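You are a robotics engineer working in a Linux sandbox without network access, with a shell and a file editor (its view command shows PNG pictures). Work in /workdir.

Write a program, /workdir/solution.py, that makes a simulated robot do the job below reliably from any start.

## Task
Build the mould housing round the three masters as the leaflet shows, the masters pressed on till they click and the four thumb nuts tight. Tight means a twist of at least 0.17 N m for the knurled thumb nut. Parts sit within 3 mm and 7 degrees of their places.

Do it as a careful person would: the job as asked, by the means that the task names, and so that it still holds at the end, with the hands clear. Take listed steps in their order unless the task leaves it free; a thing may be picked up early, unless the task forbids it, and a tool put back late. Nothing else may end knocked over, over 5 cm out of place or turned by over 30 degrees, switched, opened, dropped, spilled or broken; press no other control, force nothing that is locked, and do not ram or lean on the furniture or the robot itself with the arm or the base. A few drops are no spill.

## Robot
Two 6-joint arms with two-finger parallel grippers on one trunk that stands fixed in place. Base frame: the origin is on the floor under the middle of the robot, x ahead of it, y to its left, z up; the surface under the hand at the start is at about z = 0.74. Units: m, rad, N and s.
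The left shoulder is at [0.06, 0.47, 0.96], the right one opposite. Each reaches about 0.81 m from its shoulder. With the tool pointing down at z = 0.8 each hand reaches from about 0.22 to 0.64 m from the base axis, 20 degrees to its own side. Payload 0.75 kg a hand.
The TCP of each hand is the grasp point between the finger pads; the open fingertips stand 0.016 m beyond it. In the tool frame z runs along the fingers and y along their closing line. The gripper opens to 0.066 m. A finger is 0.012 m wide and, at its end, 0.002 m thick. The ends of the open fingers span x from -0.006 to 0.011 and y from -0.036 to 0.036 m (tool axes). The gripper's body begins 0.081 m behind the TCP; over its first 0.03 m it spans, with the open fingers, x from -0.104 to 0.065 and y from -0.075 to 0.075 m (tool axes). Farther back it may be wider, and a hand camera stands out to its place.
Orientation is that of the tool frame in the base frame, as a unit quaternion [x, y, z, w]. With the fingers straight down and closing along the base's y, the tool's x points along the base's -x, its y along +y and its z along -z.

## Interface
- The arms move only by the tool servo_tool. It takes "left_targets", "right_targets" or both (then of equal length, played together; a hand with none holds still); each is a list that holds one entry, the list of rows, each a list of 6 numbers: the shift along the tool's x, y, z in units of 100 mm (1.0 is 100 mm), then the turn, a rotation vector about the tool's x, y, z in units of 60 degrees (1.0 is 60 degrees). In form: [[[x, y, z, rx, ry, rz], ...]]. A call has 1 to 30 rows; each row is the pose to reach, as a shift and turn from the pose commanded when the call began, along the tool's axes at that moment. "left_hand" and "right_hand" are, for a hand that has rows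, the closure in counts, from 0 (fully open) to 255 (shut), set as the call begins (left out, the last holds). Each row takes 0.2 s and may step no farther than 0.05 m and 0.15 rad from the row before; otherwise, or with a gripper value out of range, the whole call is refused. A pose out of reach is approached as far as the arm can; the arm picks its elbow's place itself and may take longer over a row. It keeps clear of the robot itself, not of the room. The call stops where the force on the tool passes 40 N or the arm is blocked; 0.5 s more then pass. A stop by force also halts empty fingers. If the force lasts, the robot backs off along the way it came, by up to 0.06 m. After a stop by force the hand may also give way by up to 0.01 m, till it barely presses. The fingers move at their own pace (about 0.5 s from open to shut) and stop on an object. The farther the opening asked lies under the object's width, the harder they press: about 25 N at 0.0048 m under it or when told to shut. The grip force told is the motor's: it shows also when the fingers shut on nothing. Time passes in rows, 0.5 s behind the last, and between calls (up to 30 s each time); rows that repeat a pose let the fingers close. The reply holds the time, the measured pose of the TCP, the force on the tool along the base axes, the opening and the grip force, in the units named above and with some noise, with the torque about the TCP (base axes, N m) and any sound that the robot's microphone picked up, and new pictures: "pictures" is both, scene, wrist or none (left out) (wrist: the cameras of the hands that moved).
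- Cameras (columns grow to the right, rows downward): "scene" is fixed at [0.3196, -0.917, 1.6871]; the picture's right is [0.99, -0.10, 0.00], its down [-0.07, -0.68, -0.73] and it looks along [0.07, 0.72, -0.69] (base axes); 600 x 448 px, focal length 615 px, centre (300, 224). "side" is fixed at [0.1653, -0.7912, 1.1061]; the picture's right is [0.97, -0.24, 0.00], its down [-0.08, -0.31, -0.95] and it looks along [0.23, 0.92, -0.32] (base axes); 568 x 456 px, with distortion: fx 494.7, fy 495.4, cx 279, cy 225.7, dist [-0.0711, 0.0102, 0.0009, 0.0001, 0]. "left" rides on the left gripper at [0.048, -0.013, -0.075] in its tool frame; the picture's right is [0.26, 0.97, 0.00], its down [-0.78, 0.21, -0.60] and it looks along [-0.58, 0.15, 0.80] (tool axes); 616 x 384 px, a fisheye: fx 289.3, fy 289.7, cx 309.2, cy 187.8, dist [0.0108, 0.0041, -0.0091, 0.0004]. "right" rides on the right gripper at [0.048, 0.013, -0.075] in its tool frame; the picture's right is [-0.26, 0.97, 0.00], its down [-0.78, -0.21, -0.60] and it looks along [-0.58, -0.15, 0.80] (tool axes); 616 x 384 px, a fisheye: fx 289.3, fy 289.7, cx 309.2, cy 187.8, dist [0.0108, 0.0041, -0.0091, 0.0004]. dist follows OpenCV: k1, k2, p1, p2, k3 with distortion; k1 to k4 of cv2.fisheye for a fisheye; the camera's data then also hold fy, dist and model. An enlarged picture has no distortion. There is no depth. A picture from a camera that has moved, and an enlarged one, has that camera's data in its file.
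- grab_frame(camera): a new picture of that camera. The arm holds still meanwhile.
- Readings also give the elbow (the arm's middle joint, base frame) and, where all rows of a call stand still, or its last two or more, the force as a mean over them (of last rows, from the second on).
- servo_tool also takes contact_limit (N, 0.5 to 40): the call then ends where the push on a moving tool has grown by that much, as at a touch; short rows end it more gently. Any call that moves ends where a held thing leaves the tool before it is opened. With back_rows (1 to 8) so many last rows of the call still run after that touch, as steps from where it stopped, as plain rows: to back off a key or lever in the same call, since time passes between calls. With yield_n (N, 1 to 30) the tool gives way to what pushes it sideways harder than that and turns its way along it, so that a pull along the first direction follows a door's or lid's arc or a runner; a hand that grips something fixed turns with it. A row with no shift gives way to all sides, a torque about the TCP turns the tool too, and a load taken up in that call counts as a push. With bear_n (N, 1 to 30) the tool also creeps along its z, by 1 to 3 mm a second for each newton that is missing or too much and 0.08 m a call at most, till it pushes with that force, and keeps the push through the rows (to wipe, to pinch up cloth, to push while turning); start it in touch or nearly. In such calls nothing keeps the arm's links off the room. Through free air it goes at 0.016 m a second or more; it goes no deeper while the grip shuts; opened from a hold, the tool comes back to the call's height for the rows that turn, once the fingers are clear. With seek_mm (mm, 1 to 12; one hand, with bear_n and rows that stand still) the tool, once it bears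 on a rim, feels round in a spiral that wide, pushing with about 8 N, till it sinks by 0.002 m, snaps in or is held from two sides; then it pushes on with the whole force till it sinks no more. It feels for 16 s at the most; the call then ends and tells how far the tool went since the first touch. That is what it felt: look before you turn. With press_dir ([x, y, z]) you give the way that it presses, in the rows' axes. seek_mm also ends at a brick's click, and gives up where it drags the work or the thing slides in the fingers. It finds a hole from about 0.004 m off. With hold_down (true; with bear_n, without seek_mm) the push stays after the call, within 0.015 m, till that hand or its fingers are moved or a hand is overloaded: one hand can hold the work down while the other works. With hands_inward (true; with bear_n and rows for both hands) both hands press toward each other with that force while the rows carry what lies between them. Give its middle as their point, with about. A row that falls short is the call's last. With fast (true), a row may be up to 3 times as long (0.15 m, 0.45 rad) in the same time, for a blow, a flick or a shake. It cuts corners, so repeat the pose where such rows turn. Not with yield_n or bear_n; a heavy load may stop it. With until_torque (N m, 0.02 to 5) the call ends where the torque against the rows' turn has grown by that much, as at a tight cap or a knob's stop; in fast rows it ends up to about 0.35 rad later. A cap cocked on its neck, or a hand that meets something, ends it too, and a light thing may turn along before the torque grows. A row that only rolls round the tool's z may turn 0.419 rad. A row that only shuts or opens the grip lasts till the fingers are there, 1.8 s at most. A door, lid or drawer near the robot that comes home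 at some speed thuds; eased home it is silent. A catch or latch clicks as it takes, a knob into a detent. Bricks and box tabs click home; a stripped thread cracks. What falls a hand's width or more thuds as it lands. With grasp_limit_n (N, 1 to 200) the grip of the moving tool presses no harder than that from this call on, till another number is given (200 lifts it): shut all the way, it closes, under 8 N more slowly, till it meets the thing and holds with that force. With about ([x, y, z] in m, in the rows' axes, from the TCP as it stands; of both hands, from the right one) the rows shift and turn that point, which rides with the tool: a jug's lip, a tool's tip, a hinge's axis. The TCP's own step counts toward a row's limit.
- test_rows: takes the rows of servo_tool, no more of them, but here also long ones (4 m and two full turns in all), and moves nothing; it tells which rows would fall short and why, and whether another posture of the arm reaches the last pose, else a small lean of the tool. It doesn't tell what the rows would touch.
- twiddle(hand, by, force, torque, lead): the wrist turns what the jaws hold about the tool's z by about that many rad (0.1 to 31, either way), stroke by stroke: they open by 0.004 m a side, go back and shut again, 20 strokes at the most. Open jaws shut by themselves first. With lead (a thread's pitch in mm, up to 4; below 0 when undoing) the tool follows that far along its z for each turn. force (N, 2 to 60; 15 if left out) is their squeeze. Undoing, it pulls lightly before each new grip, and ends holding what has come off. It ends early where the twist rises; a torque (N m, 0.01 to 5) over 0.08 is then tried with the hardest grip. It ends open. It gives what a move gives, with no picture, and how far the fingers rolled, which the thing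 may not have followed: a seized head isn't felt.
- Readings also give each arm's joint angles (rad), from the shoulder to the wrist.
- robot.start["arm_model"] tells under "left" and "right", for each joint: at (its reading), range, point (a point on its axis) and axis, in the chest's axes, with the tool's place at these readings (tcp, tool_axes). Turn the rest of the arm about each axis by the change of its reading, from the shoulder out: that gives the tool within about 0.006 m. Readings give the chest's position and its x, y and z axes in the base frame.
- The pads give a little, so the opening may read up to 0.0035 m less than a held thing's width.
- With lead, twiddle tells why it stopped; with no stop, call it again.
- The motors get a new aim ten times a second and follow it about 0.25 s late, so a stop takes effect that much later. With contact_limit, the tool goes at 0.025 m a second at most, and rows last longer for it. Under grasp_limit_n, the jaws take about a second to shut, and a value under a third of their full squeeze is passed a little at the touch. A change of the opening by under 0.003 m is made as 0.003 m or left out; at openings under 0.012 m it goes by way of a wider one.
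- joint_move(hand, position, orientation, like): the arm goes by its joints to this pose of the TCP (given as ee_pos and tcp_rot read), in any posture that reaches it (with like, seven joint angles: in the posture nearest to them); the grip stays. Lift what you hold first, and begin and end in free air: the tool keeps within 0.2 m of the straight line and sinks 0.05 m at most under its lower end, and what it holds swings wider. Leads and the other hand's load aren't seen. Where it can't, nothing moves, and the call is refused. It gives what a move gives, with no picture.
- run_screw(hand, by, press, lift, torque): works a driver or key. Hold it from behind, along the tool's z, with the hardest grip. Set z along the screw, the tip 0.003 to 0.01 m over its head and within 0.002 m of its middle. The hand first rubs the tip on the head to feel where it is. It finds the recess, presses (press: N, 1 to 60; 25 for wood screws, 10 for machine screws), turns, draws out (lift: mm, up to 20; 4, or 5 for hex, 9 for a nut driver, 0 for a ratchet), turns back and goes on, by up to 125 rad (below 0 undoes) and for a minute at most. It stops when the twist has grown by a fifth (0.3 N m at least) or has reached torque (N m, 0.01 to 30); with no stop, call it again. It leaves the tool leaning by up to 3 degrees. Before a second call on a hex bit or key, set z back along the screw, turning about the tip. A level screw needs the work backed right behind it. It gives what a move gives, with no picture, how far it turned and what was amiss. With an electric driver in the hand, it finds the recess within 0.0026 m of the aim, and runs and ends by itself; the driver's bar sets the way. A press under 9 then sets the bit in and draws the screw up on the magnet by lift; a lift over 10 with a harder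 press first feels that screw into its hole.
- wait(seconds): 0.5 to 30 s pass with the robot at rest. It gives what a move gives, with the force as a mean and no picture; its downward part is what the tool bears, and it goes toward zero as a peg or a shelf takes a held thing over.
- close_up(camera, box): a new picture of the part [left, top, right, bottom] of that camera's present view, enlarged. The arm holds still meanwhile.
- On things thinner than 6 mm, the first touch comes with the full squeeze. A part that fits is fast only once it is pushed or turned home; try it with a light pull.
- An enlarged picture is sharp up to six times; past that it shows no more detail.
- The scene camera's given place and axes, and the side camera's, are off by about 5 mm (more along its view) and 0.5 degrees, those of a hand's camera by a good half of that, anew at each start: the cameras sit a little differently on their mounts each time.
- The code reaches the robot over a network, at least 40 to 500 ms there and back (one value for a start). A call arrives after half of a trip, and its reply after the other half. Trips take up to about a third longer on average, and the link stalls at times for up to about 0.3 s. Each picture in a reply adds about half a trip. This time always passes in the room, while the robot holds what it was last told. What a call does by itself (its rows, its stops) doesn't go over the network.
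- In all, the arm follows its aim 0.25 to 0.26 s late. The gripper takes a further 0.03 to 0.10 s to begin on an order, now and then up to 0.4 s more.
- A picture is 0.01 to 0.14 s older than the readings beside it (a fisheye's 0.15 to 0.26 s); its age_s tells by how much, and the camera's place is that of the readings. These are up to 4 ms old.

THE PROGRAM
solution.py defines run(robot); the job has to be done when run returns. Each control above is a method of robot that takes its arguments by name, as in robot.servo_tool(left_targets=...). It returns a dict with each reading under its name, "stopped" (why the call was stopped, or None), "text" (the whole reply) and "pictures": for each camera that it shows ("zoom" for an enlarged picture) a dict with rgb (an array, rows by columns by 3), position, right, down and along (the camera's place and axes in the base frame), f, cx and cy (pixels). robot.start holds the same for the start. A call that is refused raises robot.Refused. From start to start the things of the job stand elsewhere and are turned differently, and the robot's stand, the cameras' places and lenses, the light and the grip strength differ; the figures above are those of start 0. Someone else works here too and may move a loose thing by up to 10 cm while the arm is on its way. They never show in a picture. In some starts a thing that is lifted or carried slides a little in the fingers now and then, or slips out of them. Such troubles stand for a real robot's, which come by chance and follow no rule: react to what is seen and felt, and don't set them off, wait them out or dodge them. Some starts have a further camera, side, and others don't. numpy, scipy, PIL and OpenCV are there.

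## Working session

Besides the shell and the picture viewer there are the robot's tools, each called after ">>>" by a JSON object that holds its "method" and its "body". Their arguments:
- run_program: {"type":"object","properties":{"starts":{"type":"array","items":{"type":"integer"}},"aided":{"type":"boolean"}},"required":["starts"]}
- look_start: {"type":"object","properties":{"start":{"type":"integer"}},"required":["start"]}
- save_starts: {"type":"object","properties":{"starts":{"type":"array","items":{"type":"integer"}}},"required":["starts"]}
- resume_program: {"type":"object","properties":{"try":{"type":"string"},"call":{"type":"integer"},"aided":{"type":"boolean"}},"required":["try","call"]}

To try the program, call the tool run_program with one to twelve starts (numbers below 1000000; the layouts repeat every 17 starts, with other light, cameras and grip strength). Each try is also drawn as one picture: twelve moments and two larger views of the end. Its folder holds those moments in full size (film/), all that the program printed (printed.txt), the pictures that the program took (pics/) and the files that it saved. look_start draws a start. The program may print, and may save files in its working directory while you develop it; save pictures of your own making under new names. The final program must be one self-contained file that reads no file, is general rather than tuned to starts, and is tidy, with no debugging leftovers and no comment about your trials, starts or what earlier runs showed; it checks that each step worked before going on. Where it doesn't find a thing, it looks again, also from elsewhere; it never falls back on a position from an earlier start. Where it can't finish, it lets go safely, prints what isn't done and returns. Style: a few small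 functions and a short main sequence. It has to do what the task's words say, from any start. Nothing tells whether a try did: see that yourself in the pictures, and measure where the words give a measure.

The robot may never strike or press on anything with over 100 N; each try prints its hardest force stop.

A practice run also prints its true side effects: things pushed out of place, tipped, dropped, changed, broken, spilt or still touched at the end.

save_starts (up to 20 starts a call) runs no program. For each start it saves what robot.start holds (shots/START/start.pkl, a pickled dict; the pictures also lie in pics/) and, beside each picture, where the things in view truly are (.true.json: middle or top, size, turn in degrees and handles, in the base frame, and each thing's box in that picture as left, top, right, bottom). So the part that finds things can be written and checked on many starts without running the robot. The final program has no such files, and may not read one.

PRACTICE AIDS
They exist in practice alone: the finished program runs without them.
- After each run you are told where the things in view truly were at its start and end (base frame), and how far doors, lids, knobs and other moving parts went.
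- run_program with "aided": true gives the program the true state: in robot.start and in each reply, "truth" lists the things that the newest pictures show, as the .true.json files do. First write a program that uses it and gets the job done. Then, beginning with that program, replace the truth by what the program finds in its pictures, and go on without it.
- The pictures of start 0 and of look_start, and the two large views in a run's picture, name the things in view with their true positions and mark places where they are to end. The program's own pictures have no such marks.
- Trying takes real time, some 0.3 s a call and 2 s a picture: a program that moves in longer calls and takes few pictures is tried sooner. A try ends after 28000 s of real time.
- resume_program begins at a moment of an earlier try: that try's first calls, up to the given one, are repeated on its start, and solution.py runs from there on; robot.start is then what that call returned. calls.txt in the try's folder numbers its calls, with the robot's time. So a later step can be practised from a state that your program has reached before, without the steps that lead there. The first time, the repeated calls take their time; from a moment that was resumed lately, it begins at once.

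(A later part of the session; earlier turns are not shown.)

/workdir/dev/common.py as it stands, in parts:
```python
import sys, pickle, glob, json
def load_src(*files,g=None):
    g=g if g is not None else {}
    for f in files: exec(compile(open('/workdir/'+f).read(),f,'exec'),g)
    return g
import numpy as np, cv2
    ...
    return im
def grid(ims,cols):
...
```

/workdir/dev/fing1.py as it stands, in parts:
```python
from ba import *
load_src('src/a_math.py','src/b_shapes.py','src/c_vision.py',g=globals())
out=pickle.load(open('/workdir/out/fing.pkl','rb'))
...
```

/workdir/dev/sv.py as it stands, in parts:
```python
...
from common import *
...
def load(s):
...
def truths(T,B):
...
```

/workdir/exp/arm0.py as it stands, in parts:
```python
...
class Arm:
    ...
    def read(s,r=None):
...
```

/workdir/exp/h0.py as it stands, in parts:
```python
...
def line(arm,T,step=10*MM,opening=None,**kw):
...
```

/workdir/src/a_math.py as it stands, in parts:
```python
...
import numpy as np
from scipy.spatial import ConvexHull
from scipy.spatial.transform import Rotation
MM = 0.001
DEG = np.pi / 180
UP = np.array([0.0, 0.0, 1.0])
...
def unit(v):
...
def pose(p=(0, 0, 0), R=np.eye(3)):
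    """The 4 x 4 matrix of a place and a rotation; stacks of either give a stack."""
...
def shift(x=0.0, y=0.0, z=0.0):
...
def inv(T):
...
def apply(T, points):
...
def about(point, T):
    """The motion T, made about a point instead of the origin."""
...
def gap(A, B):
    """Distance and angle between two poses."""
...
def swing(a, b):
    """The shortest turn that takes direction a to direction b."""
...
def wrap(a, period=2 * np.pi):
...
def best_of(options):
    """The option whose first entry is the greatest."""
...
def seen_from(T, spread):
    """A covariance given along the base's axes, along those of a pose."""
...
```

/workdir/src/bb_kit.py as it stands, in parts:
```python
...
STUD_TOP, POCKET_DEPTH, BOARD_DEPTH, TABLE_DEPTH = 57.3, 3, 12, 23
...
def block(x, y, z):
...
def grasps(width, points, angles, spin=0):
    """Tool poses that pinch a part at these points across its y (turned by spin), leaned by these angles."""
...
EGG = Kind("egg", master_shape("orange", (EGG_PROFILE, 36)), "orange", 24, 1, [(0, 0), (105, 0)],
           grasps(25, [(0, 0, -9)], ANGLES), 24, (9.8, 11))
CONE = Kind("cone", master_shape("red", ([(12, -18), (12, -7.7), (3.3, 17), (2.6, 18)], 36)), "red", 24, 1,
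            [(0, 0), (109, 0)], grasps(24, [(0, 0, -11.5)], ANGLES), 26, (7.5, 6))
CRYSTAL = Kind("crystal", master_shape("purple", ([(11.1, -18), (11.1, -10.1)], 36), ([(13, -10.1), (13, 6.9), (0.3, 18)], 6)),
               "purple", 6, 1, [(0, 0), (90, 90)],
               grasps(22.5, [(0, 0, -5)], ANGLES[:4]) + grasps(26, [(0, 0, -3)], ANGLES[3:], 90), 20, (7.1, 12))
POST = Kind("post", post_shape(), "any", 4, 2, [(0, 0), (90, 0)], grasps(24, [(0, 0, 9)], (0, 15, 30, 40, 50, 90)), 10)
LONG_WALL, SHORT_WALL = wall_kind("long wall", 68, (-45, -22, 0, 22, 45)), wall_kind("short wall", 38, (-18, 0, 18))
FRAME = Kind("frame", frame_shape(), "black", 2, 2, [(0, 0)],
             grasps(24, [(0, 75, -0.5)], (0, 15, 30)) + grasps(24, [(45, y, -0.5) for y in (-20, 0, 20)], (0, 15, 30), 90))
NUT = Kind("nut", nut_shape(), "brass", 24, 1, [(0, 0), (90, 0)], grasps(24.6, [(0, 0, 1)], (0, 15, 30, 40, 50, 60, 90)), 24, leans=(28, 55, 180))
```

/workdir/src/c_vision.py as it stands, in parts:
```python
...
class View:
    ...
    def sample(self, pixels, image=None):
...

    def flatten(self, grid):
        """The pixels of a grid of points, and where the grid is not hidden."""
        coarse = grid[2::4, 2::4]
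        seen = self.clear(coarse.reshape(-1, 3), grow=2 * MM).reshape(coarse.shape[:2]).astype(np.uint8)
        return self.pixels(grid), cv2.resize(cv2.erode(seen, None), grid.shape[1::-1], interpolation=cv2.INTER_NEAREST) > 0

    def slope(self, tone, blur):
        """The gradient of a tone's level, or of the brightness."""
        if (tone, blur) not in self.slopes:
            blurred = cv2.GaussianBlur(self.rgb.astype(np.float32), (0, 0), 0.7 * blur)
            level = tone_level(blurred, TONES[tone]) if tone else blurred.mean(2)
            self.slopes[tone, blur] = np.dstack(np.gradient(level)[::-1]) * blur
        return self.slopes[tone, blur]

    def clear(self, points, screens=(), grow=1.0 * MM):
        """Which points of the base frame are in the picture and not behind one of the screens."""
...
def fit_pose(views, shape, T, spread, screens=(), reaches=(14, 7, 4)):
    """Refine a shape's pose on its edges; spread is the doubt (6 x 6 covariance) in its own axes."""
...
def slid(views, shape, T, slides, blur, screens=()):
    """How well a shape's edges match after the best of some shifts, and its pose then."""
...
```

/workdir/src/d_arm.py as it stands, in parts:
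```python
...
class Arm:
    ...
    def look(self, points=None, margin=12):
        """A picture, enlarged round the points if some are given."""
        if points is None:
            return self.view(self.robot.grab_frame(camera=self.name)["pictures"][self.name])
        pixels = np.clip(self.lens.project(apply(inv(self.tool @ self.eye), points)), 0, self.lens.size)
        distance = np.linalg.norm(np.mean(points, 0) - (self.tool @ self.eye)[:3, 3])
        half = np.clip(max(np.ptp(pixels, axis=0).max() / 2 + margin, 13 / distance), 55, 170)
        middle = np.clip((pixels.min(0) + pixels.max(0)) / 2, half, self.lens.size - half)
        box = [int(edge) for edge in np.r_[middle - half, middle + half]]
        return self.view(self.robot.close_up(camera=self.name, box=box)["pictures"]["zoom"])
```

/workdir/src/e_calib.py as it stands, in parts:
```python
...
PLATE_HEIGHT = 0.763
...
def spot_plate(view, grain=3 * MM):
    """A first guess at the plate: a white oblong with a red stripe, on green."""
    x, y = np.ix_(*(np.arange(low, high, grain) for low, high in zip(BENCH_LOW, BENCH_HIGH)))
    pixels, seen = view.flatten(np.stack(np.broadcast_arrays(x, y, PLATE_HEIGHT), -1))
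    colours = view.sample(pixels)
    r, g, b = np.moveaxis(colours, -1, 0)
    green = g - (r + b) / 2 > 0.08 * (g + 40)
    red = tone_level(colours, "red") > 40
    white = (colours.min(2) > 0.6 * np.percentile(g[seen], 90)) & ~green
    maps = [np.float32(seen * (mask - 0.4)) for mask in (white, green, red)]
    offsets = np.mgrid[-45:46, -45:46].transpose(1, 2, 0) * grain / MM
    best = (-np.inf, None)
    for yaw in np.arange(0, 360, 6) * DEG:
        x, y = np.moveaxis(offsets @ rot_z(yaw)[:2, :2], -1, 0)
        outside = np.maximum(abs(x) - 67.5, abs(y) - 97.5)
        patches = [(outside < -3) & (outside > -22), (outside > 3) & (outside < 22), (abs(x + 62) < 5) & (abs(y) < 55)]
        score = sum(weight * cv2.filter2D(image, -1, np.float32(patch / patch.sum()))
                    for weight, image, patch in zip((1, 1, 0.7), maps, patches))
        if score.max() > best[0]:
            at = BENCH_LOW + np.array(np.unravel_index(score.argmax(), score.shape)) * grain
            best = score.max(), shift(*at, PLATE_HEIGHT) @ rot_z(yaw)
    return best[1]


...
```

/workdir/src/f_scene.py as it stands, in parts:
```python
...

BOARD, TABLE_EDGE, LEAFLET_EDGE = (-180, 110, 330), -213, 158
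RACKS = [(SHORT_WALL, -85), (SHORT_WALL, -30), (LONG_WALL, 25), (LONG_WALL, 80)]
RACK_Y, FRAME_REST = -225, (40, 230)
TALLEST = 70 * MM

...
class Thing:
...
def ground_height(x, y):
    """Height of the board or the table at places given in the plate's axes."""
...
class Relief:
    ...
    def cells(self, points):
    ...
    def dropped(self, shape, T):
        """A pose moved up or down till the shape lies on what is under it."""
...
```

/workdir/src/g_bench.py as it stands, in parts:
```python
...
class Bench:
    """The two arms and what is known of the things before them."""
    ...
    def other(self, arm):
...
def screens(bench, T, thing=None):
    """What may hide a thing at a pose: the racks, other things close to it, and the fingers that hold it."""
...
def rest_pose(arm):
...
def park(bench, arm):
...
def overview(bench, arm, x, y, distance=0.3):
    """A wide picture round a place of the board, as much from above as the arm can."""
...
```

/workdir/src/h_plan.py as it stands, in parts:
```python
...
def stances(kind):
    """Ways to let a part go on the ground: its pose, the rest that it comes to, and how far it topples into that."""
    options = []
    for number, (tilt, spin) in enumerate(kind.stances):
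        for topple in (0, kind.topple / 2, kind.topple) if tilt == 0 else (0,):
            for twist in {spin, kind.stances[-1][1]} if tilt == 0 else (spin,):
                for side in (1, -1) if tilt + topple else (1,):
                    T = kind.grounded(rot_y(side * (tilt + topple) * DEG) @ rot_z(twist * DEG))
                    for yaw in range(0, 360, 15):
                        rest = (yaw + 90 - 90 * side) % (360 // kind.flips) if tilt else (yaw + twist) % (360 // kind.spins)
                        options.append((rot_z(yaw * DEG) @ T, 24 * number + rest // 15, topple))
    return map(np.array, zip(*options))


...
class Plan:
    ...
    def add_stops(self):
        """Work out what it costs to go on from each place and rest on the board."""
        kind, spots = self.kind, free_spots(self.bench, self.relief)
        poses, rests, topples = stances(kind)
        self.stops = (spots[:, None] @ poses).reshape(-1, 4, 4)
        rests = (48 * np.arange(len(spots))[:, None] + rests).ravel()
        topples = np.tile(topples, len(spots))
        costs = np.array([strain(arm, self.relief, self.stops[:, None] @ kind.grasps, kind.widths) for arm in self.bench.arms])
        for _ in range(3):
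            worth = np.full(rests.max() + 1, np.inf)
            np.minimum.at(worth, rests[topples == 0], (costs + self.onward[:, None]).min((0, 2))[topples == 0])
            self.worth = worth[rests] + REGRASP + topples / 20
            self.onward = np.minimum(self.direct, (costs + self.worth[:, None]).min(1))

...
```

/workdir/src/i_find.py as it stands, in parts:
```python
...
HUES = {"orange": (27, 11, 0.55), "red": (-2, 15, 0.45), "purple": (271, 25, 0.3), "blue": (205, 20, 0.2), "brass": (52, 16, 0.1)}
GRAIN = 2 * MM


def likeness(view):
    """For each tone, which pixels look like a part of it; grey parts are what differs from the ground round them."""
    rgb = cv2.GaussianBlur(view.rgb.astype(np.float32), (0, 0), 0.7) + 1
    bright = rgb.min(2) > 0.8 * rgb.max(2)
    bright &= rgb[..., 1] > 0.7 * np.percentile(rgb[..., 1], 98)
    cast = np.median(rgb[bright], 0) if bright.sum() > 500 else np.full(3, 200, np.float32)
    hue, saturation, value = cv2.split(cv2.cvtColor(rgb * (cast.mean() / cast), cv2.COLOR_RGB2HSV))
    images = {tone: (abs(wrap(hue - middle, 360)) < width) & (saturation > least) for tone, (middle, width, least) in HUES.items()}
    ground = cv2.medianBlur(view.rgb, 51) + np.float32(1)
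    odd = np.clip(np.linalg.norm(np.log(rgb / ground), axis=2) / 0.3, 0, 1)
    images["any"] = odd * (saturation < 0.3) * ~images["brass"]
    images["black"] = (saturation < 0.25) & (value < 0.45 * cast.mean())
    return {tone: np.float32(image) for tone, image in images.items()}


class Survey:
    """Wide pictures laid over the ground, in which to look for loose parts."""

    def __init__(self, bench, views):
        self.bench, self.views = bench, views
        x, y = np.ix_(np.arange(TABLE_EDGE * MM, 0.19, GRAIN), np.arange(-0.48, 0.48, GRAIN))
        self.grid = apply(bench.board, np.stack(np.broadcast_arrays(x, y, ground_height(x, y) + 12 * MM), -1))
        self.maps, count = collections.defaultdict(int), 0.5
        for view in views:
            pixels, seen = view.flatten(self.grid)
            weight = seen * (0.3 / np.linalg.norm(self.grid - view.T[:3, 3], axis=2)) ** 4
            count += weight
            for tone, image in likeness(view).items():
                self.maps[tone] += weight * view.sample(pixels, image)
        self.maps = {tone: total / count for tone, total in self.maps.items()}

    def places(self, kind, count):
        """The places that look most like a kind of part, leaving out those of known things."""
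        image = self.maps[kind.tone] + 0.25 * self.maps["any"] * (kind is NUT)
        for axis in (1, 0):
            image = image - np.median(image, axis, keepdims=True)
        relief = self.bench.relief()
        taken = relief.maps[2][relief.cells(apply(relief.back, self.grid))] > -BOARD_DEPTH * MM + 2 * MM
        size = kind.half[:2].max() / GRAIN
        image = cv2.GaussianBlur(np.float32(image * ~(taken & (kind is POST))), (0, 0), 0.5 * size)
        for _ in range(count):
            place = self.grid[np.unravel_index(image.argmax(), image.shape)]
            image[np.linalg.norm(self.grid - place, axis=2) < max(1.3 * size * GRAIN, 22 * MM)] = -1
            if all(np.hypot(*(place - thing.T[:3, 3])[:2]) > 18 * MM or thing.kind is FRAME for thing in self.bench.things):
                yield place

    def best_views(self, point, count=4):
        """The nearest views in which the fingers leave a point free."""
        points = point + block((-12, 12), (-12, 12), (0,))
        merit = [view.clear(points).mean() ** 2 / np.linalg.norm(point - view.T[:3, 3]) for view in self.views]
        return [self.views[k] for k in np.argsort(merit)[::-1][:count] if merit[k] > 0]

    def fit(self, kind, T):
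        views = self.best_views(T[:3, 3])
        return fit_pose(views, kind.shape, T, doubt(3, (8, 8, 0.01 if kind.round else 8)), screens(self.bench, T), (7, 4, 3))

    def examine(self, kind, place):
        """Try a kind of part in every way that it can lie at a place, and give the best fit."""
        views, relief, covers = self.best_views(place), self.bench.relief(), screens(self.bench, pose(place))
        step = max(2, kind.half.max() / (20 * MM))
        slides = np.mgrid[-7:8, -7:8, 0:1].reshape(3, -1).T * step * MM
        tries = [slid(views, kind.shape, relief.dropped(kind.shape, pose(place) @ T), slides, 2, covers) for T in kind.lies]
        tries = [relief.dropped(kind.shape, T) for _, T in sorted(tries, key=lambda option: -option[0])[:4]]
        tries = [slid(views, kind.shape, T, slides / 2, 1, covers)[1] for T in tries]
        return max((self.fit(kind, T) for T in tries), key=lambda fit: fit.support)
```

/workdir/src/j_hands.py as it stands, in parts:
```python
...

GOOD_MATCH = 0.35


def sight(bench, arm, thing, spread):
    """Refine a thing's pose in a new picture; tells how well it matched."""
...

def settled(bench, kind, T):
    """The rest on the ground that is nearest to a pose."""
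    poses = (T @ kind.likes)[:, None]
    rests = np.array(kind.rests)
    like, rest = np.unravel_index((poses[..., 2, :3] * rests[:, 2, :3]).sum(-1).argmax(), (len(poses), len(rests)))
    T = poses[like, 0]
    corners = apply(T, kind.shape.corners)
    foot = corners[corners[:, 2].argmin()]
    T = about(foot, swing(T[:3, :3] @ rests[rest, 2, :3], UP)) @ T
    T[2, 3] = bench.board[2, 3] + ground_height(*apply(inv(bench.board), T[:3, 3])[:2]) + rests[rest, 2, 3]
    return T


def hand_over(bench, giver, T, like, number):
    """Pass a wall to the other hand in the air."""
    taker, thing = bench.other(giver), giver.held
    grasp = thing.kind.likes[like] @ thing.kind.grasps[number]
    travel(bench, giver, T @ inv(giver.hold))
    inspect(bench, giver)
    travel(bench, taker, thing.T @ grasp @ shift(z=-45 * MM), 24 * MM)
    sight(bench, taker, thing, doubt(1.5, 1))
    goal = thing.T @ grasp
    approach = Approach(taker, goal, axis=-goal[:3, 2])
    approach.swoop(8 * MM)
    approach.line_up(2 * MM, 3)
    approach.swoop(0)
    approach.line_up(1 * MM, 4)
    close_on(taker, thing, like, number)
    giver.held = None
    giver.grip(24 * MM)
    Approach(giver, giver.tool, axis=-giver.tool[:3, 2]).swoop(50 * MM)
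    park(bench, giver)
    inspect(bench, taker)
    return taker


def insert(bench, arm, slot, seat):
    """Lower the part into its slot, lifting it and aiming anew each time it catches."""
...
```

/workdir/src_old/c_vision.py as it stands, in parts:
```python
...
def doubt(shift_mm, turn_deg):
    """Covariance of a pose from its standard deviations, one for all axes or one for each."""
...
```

```bash
cd /workdir && python3 - <<'E'
import sys; sys.path.insert(0,'dev'); from ed import *
f='src/c_vision.py'
cut(f,'    def flatten(self','    def slope(self','''    def shows(self, grid, screens=()):
        """Where a fine grid of points is not hidden."""
        coarse = grid[1::3, 1::3]
        seen = self.clear(coarse.reshape(-1, 3), screens, 3 * MM).reshape(coarse.shape[:2]).astype(np.uint8)
        return cv2.resize(seen, grid.shape[1::-1], interpolation=cv2.INTER_NEAREST) > 0

''')
sub('src/e_calib.py','''    pixels, seen = view.flatten(np.stack(np.broadcast_arrays(x, y, PLATE_HEIGHT), -1))
    colours = view.sample(pixels)
''','''    grid = np.stack(np.broadcast_arrays(x, y, PLATE_HEIGHT), -1)
    colours, seen = view.sample(view.pixels(grid)), view.shows(grid)
''')
f='src/i_find.py'
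cut(f,'class Survey',None,'''class Survey:
    """Wide pictures laid over the ground, in which to look for loose parts."""

    def __init__(self, bench):
        self.bench, self.views, self.weights, self.maps = bench, [], [], []
        x, y = np.ix_(np.arange(TABLE_EDGE * MM - 0.01, 0.2, GRAIN), np.arange(-0.5, 0.5, GRAIN))
        self.grid = apply(bench.board, np.stack(np.broadcast_arrays(x, y, ground_height(x, y) + 12 * MM), -1))

    def add(self, views):
        for view in views:
            pixels, distance = view.pixels(self.grid), np.linalg.norm(self.grid - view.T[:3, 3], axis=2)
            known = [(thing.kind.shape, thing.T) for thing in self.bench.things]
            self.views.append(view)
            self.weights.append(np.float32(view.shows(self.grid, known) * (0.3 / distance) ** 4))
            self.maps.append({tone: np.float16(view.sample(pixels, image)) for tone, image in likeness(view).items()})

    def places(self, kind, count):
        """The places that look most like a kind of part, leaving out what known things account for."""
        relief, size, tried = self.bench.relief(), kind.half[:2].max(), np.zeros(self.grid.shape[:2], bool)
        built_on = relief.maps[2][relief.cells(apply(relief.back, self.grid))] > (2 - BOARD_DEPTH) * MM
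        for _ in range(count):
            image = sum(weight * (maps[kind.tone] + 0.25 * (kind is NUT) * maps["any"]) for weight, maps in zip(self.weights, self.maps))
            image = image / (sum(self.weights) + 0.3)
            for axis in (1, 0):
                image = image - np.median(image, axis, keepdims=True)
            image = cv2.GaussianBlur(np.float32(image * np.where(built_on, 0.5, 1)), (0, 0), 0.5 * size / GRAIN)
            place = self.grid[np.unravel_index(np.where(tried, -1, image).argmax(), image.shape)]
            tried |= np.linalg.norm(self.grid - place, axis=2) < max(size, 25 * MM)
            yield place

    def best_views(self, point, count=4):
        """The nearest views in which the fingers leave a point free."""
        points = point + block((-12, 12), (-12, 12), (0,))
        merit = [view.clear(points).mean() ** 2 / np.linalg.norm(point - view.T[:3, 3]) for view in self.views]
        return [self.views[k] for k in np.argsort(merit)[::-1][:count] if merit[k] > 0]

    def fit(self, kind, T, rise=3, tilt=8):
        spread = seen_from(T, doubt((3, 3, rise), (tilt, tilt, 8)))
        return fit_pose(self.best_views(T[:3, 3]), kind.shape, T, spread, screens(self.bench, T), (7, 4, 3))

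    def examine(self, kind, place):
        """Try a kind of part in every way that it can lie at a place, and give the best fit."""
        views, relief, covers = self.best_views(place), self.bench.relief(), screens(self.bench, pose(place))
        slides = np.mgrid[-7:8, -7:8, 0:1].reshape(3, -1).T * max(2 * MM, kind.half.max() / 20)
        tries = [slid(views, kind.shape, relief.dropped(kind.shape, pose(place) @ T), slides, 2, covers) for T in kind.lies]
        tries = [relief.dropped(kind.shape, T) for _, T in sorted(tries, key=lambda option: -option[0])[:4]]
        tries = [slid(views, kind.shape, T, slides / 2, 1, covers)[1] for T in tries]
        return max((self.fit(kind, T) for T in tries), key=lambda fit: fit.support)

    def accept(self, kind, fit):
        """Add a good fit to the known things, laid level if the pictures allow that."""
        if fit.support < GOOD_MATCH or any(np.linalg.norm(t.T[:3, 3] - fit.T[:3, 3]) < 12 * MM for t in self.bench.things):
            return False
        level = settled(self.bench, kind, fit.T)
        if gap(level, fit.T)[0] < 7 * MM and gap(level, fit.T)[1] < 17 * DEG:
            fit = best_of([(fit.support - 0.08, fit)] + [(f.support, f) for f in [self.fit(kind, level, 0.05, 0.05)]])[1]
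        self.bench.things.append(Thing(kind, fit.T))
        for view, weight in zip(self.views, self.weights):
            weight *= view.shows(self.grid, [(kind.shape, fit.T)])
        return True

    def search(self, kind, tries, again=None):
        """Look for the missing parts of a kind; again gives more pictures of a doubtful place."""
        for place in self.places(kind, tries + missing(self.bench, kind)) if missing(self.bench, kind) else ():
            if again:
                self.add(again(place))
            self.accept(kind, self.examine(kind, place))
            if not missing(self.bench, kind):
                break


def missing(bench, kind):
    return KIT[kind] - sum(thing.kind is kind for thing in bench.things)


def settled(bench, kind, T):
    """The level rest that is nearest to a pose: on the ground, or on what lies under it."""
    poses = (T @ kind.likes)[:, None]
    rests = np.array(kind.rests)
    like, rest = np.unravel_index((poses[..., 2, :3] * rests[:, 2, :3]).sum(-1).argmax(), (len(poses), len(rests)))
    T = poses[like, 0]
    T = about(T[:3, 3], swing(T[:3, :3] @ rests[rest, 2, :3], UP)) @ T
    ground = bench.board[2, 3] + rests[rest, 2, 3] - np.array([0, BOARD_DEPTH, TABLE_DEPTH]) * MM
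    return shift(z=min(ground - T[2, 3], key=abs)) @ T


def look_round(bench, point):
    """Wide pictures of a place from several sides."""
    x, y, _ = apply(inv(bench.board), point) / MM
    arm = bench.arms[int(point[1] < 0)]
    park(bench, bench.other(arm))
    return [view for dx, dy in ((-70, 0), (20, 60), (20, -60)) for view in overview(bench, arm, x + dx, y + dy, 0.22)]


def take_stock(bench):
    """Find every part that is not built in yet, first where it is expected and then anywhere."""
    expected = [(t.kind, t.T) for t in bench.things if t.slot is None] or [(kind, bench.board @ T) for kind, T in HOMES]
    survey, views = Survey(bench), []
    for arm in sorted(bench.arms, key=lambda arm: -gap(arm.tool, rest_pose(arm))[0]):
        for x, y in [(-130, 70), (-130, 290), (-60, 400), (130, 300), (130, 100), (0, 100)]:
            views += overview(bench, arm, x, y * arm.side)
        park(bench, arm)
    bench.things, bench.blind = [t for t in bench.things if t.slot is not None], False
    survey.add(views)
    for kind, T in expected:
        survey.accept(kind, survey.fit(kind, T))
    for kind in KIT:
        survey.search(kind, 5)
    for kind in KIT:
        survey.search(kind, 3, functools.partial(look_round, bench))
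''')
sub(f,'GRAIN = 2 * MM','GRAIN, GOOD_MATCH = 2 * MM, 0.35')
f='src/j_hands.py'
sub(f,'GOOD_MATCH = 0.35\n\n\n','')
cut(f,'def settled(','def hand_over','')
f='src/f_scene.py'
sub(f,'TALLEST = 70 * MM','''HOMES = [(FRAME, shift(*np.array([*FRAME_REST, 3]) * MM))] + [(kind, shift(x * MM, RACK_Y * MM, 10 * MM)) for kind, x in RACKS]
TALLEST = 70 * MM''')
f='src/bb_kit.py'
sub(f,'[(0, 0), (90, 0)], grasps(24.6, [(0, 0, 1)], (0, 15, 30, 40, 50, 60, 90)), 24, leans=(28, 55, 180))','''[(0, 0), (90, 0), (180, 0)],
           grasps(24.6, [(0, 0, 1)], (0, 15, 30, 40, 50, 60, 90, 130, 180)), 24, leans=(28, 55))
KIT = {FRAME: 1, LONG_WALL: 2, SHORT_WALL: 2, EGG: 1, CRYSTAL: 1, CONE: 1, NUT: 4, POST: 4}''')
f='src/h_plan.py'
sub(f,'(360 // kind.flips) if tilt else','(360 // kind.flips) if tilt % 180 else')
sub(f,'rests = (48 *','rests = (72 *')
E
cat > dev/t_find.py <<'E'
exec(open('/workdir/dev/sv.py').read())
import time,types,functools
def bench_for(B):
    b=Bench.__new__(Bench); b.board=b.plate=B; b.things=[]; b.arms=[]; b.blind=False; return b
_acc=Survey.accept; REJ=[]
def acc(self,kind,fit):
    r=_acc(self,kind,fit); (REJ if not r else ACC).append(round(fit.support,2)); return r
Survey.accept=acc
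for s in map(int,sys.argv[1:]):
    V,B,T,D=load(s); t0=time.time(); b=bench_for(B); S=Survey(b); S.add(V); TR=truths(T,B); REJ=[]; ACC=[]
    for kind,T0 in HOMES: S.accept(kind,S.fit(kind,B@T0))
    for kind in KIT: S.search(kind,5)
    print('== start',s,'time %.1f'%(time.time()-t0),'min acc',min(ACC),'rej',REJ)
    for kind,p,yaw,tl in TR:
        c=min([t for t in b.things if t.kind is kind],key=lambda t:np.linalg.norm((inv(B)@t.T)[:3,3]-p)); q=inv(B)@c.T
        tilt=np.degrees(np.arccos(np.clip(abs(q[2,2]) if kind.flips==2 else q[2,2],-1,1))); d=(q[:3,3]-p)*1000
        if np.linalg.norm(d)>3 or abs(tilt-tl)>3 or tl not in (0,90,105,108): print('  %-10s at %s tilt %d: err %s tilt %.0f'%(kind.name,np.round(p*1000),tl,d.round(1),tilt))
E
(python3 dev/t_find.py 0 1 2 3 4 6 > out/a.txt &  python3 dev/t_find.py 7 8 9 10 15 16 > out/b.txt; wait); cat out/a.txt out/b.txt
```

```text
== start 0 time 18.2 min acc 0.5 rej [np.float64(0.21), np.float64(0.23), np.float64(0.15)]
  nut        at [ -29. -126.   -6.] tilt 0: err [0.1 0.9 0.4] tilt 5
  nut        at [ -90. -137.   -6.] tilt 0: err [ 0.5 -1.1  1.6] tilt 7
  nut        at [  17. -336.   -6.] tilt 0: err [ 0.7 -0.3  0.2] tilt 6
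== start 1 time 12.4 min acc 0.46 rej []
  nut        at [-156. -127.   -6.] tilt 0: err [-1.2  0.4 -0.5] tilt 3
  nut        at [-177. -331.   -6.] tilt 0: err [-0.7  1.4 -0.3] tilt 8
== start 2 time 13.5 min acc 0.46 rej [np.float64(0.35)]
  nut        at [114.  13.  -6.] tilt 0: err [2.3 0.6 0.3] tilt 57
  nut        at [-193. -191.  -12.] tilt 55: err [-0.6  0.4 -0.3] tilt 54
  nut        at [ -63. -328.   -6.] tilt 0: err [0.5 1.2 1.6] tilt 3
  nut        at [  51. -324.   -6.] tilt 0: err [0.5 0.7 0.7] tilt 8
== start 3 time 15.4 min acc 0.4 rej [np.float64(0.21), np.float64(0.21), np.float64(0.19), np.float64(0.17), np.float64(0.32), np.float64(0.28)]
  post       at [-219.  -60.  -11.] tilt 90: err [101.5 269.9  22.9] tilt 0
  short wall at [ -30. -225.   10.] tilt 0: err [0.6 0.6 2.9] tilt 0
  nut        at [-173. -210.   -6.] tilt 0: err [1.  0.8 1.9] tilt 4
  nut        at [ -61. -321.   -6.] tilt 0: err [ 0.3 -0.7  2.1] tilt 8
== start 4 time 12.7 min acc 0.47 rej []
  long wall  at [  80. -225.   10.] tilt 0: err [-1.7  0.1  5.1] tilt 1
  short wall at [ -85. -225.   10.] tilt 0: err [-2.2 -2.3  0. ] tilt 0
  nut        at [-183. -294.   -6.] tilt 0: err [-1.6 -0.1  1.4] tilt 3
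  nut        at [-167. -165.   -6.] tilt 0: err [-0.5 -0.7  1.2] tilt 5
  nut        at [-112. -391.  -17.] tilt 0: err [-1.4 -1.1  0.6] tilt 4
  nut        at [  23. -351.  -11.] tilt 90: err [-2.8 -3.7  0.3] tilt 90
== start 6 time 13.8 min acc 0.47 rej [np.float64(0.29), np.float64(0.18)]
  long wall  at [  25. -225.   10.] tilt 0: err [ 0.6 -0.1  4.6] tilt 1
  short wall at [ -30. -225.   10.] tilt 0: err [0.9 0.1 3.2] tilt 1
  egg        at [-135.  -20.    5.] tilt 0: err [ 0.9 -0.5  1.9] tilt 3
  nut        at [-62. 182.  -6.] tilt 0: err [-0.6  0.5  1.3] tilt 7
  nut        at [-155. -228.   -6.] tilt 0: err [0.  1.4 1.8] tilt 5
  nut        at [-142. -384.  -17.] tilt 0: err [2.1 0.8 0.7] tilt 7
== start 7 time 15.7 min acc 0.58 rej [np.float64(0.19)]
  nut        at [-124. -175.   -6.] tilt 0: err [-0.3  0.5  0.9] tilt 5
  nut        at [ -44. -298.   -6.] tilt 0: err [ 0.1 -0.8  1.4] tilt 6
  nut        at [  27. -351.  -14.] tilt 32: err [ 0.3  0.5 -0.1] tilt 34
== start 8 time 15.0 min acc 0.54 rej [np.float64(0.33), np.float64(0.22), np.float64(0.25), np.float64(0.28), np.float64(0.12), np.float64(0.2)]
  post       at [167. 154. -11.] tilt 90: err [-301.1  170.1   22.9] tilt 0
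  nut        at [128.  80. -11.] tilt 90: err [3.6 1.2 0.3] tilt 90
  nut        at [ -85. -136.   -6.] tilt 0: err [0.4 0.5 1.4] tilt 4
  nut        at [  -9. -350.  -14.] tilt 26: err [0.2 0.3 0.3] tilt 30
== start 9 time 16.3 min acc 0.45 rej [np.float64(0.14), np.float64(0.23), np.float64(0.19), np.float64(0.24), np.float64(0.23)]
  nut        at [-153.  157.   -6.] tilt 0: err [-1.6  1.6  0.5] tilt 7
  nut        at [-198. -174.  -17.] tilt 0: err [-1.4  0.2  0.9] tilt 5
  nut        at [ -24. -350.  -14.] tilt 29: err [-0.7 -1.1 -1.6] tilt 31
== start 10 time 14.8 min acc 0.51 rej [np.float64(0.25), np.float64(0.24), np.float64(0.31)]
  nut        at [-177.  -89.   -6.] tilt 0: err [0.3 0.5 0.6] tilt 4
  nut        at [-120. -188.   -6.] tilt 0: err [-0.6  0.7  1.1] tilt 4
  nut        at [ -61. -385.  -17.] tilt 0: err [0.9 0.5 0.5] tilt 4
== start 15 time 12.8 min acc 0.45 rej []
== start 16 time 13.8 min acc 0.44 rej [np.float64(0.24), np.float64(0.29)]
  nut        at [96. 39. -6.] tilt 0: err [-1.  -0.  -0.2] tilt 4
  nut        at [-108. -366.  -17.] tilt 0: err [ 0.3 -0.5  0.8] tilt 4
```

```bash
cd /workdir && cat > dev/t_mos.py <<'E'
exec(open('/workdir/dev/sv.py').read())
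ims=[]
for s in map(int,sys.argv[1:]):
    V,B,T,D=load(s)
    x,y=np.ix_(np.arange(-.3,.26,.001),np.arange(-.52,.52,.001)); G=apply(B,np.stack(np.broadcast_arrays(x,y,-.023),-1))
    best=np.zeros(G.shape[:2]); im=np.zeros(G.shape,np.float32)
    for v in V:
        d=G-v.T[:3,3]; w=v.shows(G)*(-unit(d)[...,2]); c=v.sample(v.pixels(G)); m=w>best; im[m]=c[m]; best[m]=w[m]
    im=np.ascontiguousarray(np.uint8(im)[::-1,::-1,::-1])
    for xx in (-213,-235,158,190): cv2.line(im,(0,260-xx),(60,260-xx),(0,0,255),1); cv2.line(im,(500,260-xx),(540,260-xx),(0,0,255),1)
    ims.append(im)
cv2.imwrite('out/t.jpg',grid(ims,2),[1,88])
E
python3 dev/t_mos.py 0 3 8 10
```

```text
(no output)
```

View /workdir/out/t.jpg

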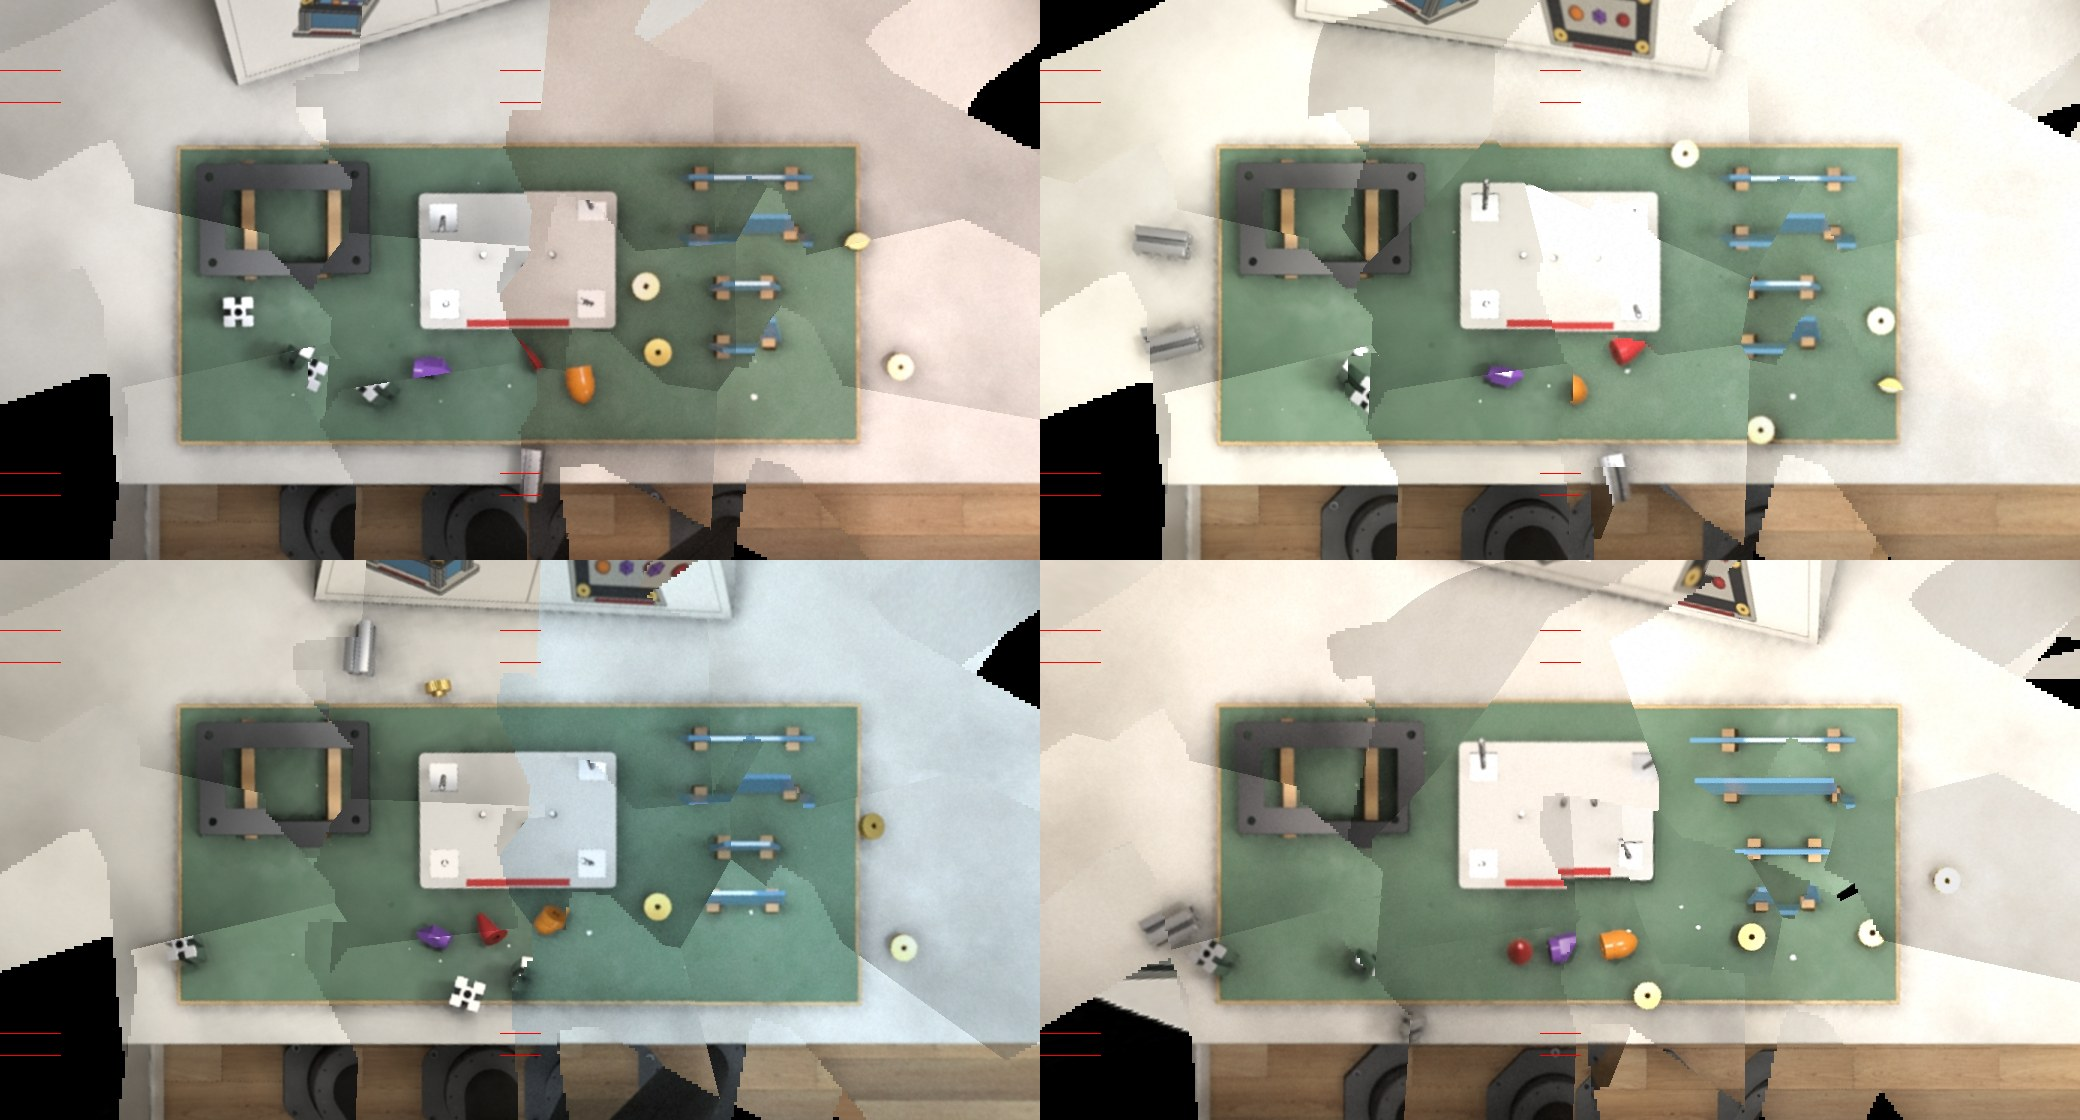

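```bash
cd /workdir && python3 - <<'E'
import sys; sys.path.insert(0,'dev'); from ed import *
sub('src/f_scene.py','(-180, 110, 330), -213, 158','(-185, 115, 340), -225, 160')
sub('src/a_math.py','from scipy.spatial import ConvexHull','from scipy.ndimage import median_filter\nfrom scipy.spatial import ConvexHull')
f='src/i_find.py'
cut(f,'def likeness','class Survey','''def likeness(view, grid):
    """For each tone, where a grid looks like a part of it; grey parts are what differs from the ground beside them."""
    bright = (view.rgb.min(2) > 0.8 * view.rgb.max(2)) & (view.rgb[..., 1] > 0.7 * np.percentile(view.rgb[..., 1], 98))
    white = np.median(view.rgb[bright], 0) if bright.sum() > 500 else np.full(3, 200)
    rgb = np.float32((view.sample(view.pixels(grid), cv2.GaussianBlur(view.rgb, (0, 0), 0.7)) + 1) / white)
    hue, saturation, value = cv2.split(cv2.cvtColor(rgb, cv2.COLOR_RGB2HSV))
    maps = {tone: (abs(wrap(hue - middle, 360)) < width) & (saturation > least) for tone, (middle, width, least) in HUES.items()}
    ground = cv2.resize(median_filter(rgb[:, ::3], (1, 21, 1)), hue.shape[::-1])
    maps["any"] = np.clip(np.linalg.norm(np.log(rgb / ground), axis=2) / 0.3, 0, 1) * (saturation < 0.3) * ~maps["brass"]
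    maps["black"] = (saturation < 0.25) & (value < 0.45)
    return {tone: np.float16(image) for tone, image in maps.items()}


''')
sub(f,'pixels, distance = view.pixels(self.grid), np.linalg','distance = np.linalg')
sub(f,'{tone: np.float16(view.sample(pixels, image)) for tone, image in likeness(view).items()}','likeness(view, self.grid)')
cut(f,'        if gap(level, fit.T)[0] < 7','        for view, weight in zip','''        lies_level = gap(level, fit.T)[0] < 7 * MM and gap(level, fit.T)[1] * kind.half.max() < 3.7 * MM
        self.bench.things.append(Thing(kind, self.fit(kind, level, 0.05, 0.05).T if lies_level else fit.T))
''')
sub(f,'laid level if the pictures allow that','laid level if it nearly is')
sub(f,'T = poses[like, 0]\n','T = poses[like, 0] if rest else poses[like, 0]\n') if 0 else None
sub('dev/t_find.py',"append(round(fit.support,2)); return r","append(round(float(fit.support),2))\n    if not r and VERB: print('   rej',kind.name,(inv(self.bench.board)@fit.T)[:3,3]*1000,fit.support)\n    return r\nVERB=os.environ.get('V')")
E
(python3 dev/t_find.py 0 1 2 3 4 6 > out/a.txt &  V=1 python3 dev/t_find.py 7 8 9 10 15 16 > out/b.txt; wait); cat out/a.txt out/b.txt
```

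```text
== start 0 time 14.2 min acc 0.5 rej []
  post       at [-214.  -13.  -11.] tilt 90: err [0.3 1.  0.2] tilt 87
  nut        at [ -29. -126.   -6.] tilt 0: err [0.1 0.9 0.4] tilt 5
  nut        at [ -90. -137.   -6.] tilt 0: err [ 0.5 -1.1  1.6] tilt 7
  nut        at [  17. -336.   -6.] tilt 0: err [0.8 0.7 0.1] tilt 4
== start 1 time 17.2 min acc 0.46 rej [0.25, 0.25, 0.28, 0.2, 0.15, 0.19]
  nut        at [-156. -127.   -6.] tilt 0: err [-1.2  0.4 -0.5] tilt 3
  nut        at [-177. -331.   -6.] tilt 0: err [-0.7  1.4 -0.2] tilt 8
  nut        at [ -78. -354.  -17.] tilt 0: err [-99.7  24.4  10.8] tilt 8
== start 2 time 12.7 min acc 0.48 rej []
  nut        at [-193. -191.  -12.] tilt 55: err [-0.6  0.4 -0.3] tilt 54
  nut        at [ -63. -328.   -6.] tilt 0: err [0.5 1.2 1.6] tilt 3
  nut        at [  51. -324.   -6.] tilt 0: err [0.5 0.7 0.7] tilt 8
== start 3 time 14.9 min acc 0.5 rej [0.25, 0.25, 0.33, 0.17, 0.24, 0.23]
  post       at [-82. 381. -11.] tilt 90: err [96.5 10.5 -0.1] tilt 90
  nut        at [ 103. -123.   -6.] tilt 0: err [-0.2 -0.   0.1] tilt 5
  nut        at [-173. -210.   -6.] tilt 0: err [1.  0.8 1.9] tilt 4
  nut        at [ -61. -321.   -6.] tilt 0: err [ 0.3 -0.7  2.1] tilt 8
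== start 4 time 13.3 min acc 0.47 rej [0.25, 0.25]
  short wall at [ -85. -225.   10.] tilt 0: err [-2.2 -2.3  0. ] tilt 0
  nut        at [-183. -294.   -6.] tilt 0: err [-0.8 -0.4  1.7] tilt 5
  nut        at [-167. -165.   -6.] tilt 0: err [-0.5 -0.7  1.2] tilt 5
  nut        at [-112. -391.  -17.] tilt 0: err [-1.4 -1.1  0.6] tilt 4
  nut        at [  23. -351.  -11.] tilt 90: err [-2.8 -3.7  0.3] tilt 90
== start 6 time 11.4 min acc 0.47 rej []
  egg        at [-135.  -20.    5.] tilt 0: err [ 0.9 -0.5  1.9] tilt 3
  nut        at [-62. 182.  -6.] tilt 0: err [-0.6  0.5  1.3] tilt 7
  nut        at [-155. -228.   -6.] tilt 0: err [0.  1.4 1.8] tilt 5
  nut        at [-142. -384.  -17.] tilt 0: err [2.1 0.8 0.7] tilt 7
== start 7 time 14.7 min acc 0.58 rej []
  nut        at [-124. -175.   -6.] tilt 0: err [-0.3  0.5  0.9] tilt 5
  nut        at [ -44. -298.   -6.] tilt 0: err [ 0.1 -0.8  1.4] tilt 6
  nut        at [  27. -351.  -14.] tilt 32: err [ 0.3  0.5 -0.1] tilt 34
== start 8 time 12.3 min acc 0.54 rej []
  nut        at [128.  80. -11.] tilt 90: err [3.6 1.2 0.3] tilt 90
  nut        at [ -85. -136.   -6.] tilt 0: err [0.4 0.5 1.4] tilt 4
  nut        at [  -9. -350.  -14.] tilt 26: err [0.2 0.3 0.3] tilt 30
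   rej post [-146.219  398.14   -12.835] 0.2683751204474738
   rej post [-248.437  223.558  -11.692] 0.24654875012881633
   rej post [-150.27   -77.628   40.827] 0.2861068805013337
   rej post [-123.933 -347.766   -7.903] 0.23327831336140675
   rej post [-247.92   -51.165  -11.954] 0.3066623291071452
   rej post [-161.344  -58.588    1.308] 0.07761170121238935
== start 9 time 15.3 min acc 0.45 rej [0.27, 0.25, 0.29, 0.23, 0.31, 0.08]
  post       at [-125.  378.  -11.] tilt 90: err [-2.7  0.5  2.2] tilt 81
  post       at [-28. 356.   1.] tilt 0: err [-99.7  22.5  -9.8] tilt 81
  nut        at [-153.  157.   -6.] tilt 0: err [-1.6  1.6  0.5] tilt 7
  nut        at [-198. -174.  -17.] tilt 0: err [-1.4  0.2  0.9] tilt 5
  nut        at [ -24. -350.  -14.] tilt 29: err [-0.7 -1.  -1.6] tilt 31
== start 10 time 12.1 min acc 0.51 rej []
  nut        at [-177.  -89.   -6.] tilt 0: err [-0.5  0.9  0.7] tilt 4
  nut        at [-120. -188.   -6.] tilt 0: err [-0.6  0.7  1.1] tilt 4
  nut        at [ -61. -385.  -17.] tilt 0: err [0.9 0.5 0.5] tilt 4
   rej post [-98.524 279.175  60.689] 0.16305181953314896
== start 15 time 12.1 min acc 0.48 rej [0.16]
  nut        at [ 128. -165.  -17.] tilt 0: err [-1.1 -0.4 -1. ] tilt 5
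   rej post [-40.907 -92.114  20.836] 0.24494074330947171
   rej post [-152.407  364.603   -9.408] 0.27534823873259356
== start 16 time 13.1 min acc 0.42 rej [0.24, 0.28]
  post       at [-135.  392.  -11.] tilt 90: err [ -2.8 -31.7   2.3] tilt 81
  nut        at [96. 39. -6.] tilt 0: err [-1.  -0.  -0.2] tilt 4
  nut        at [-108. -366.  -17.] tilt 0: err [ 0.3 -0.5  0.8] tilt 4
```

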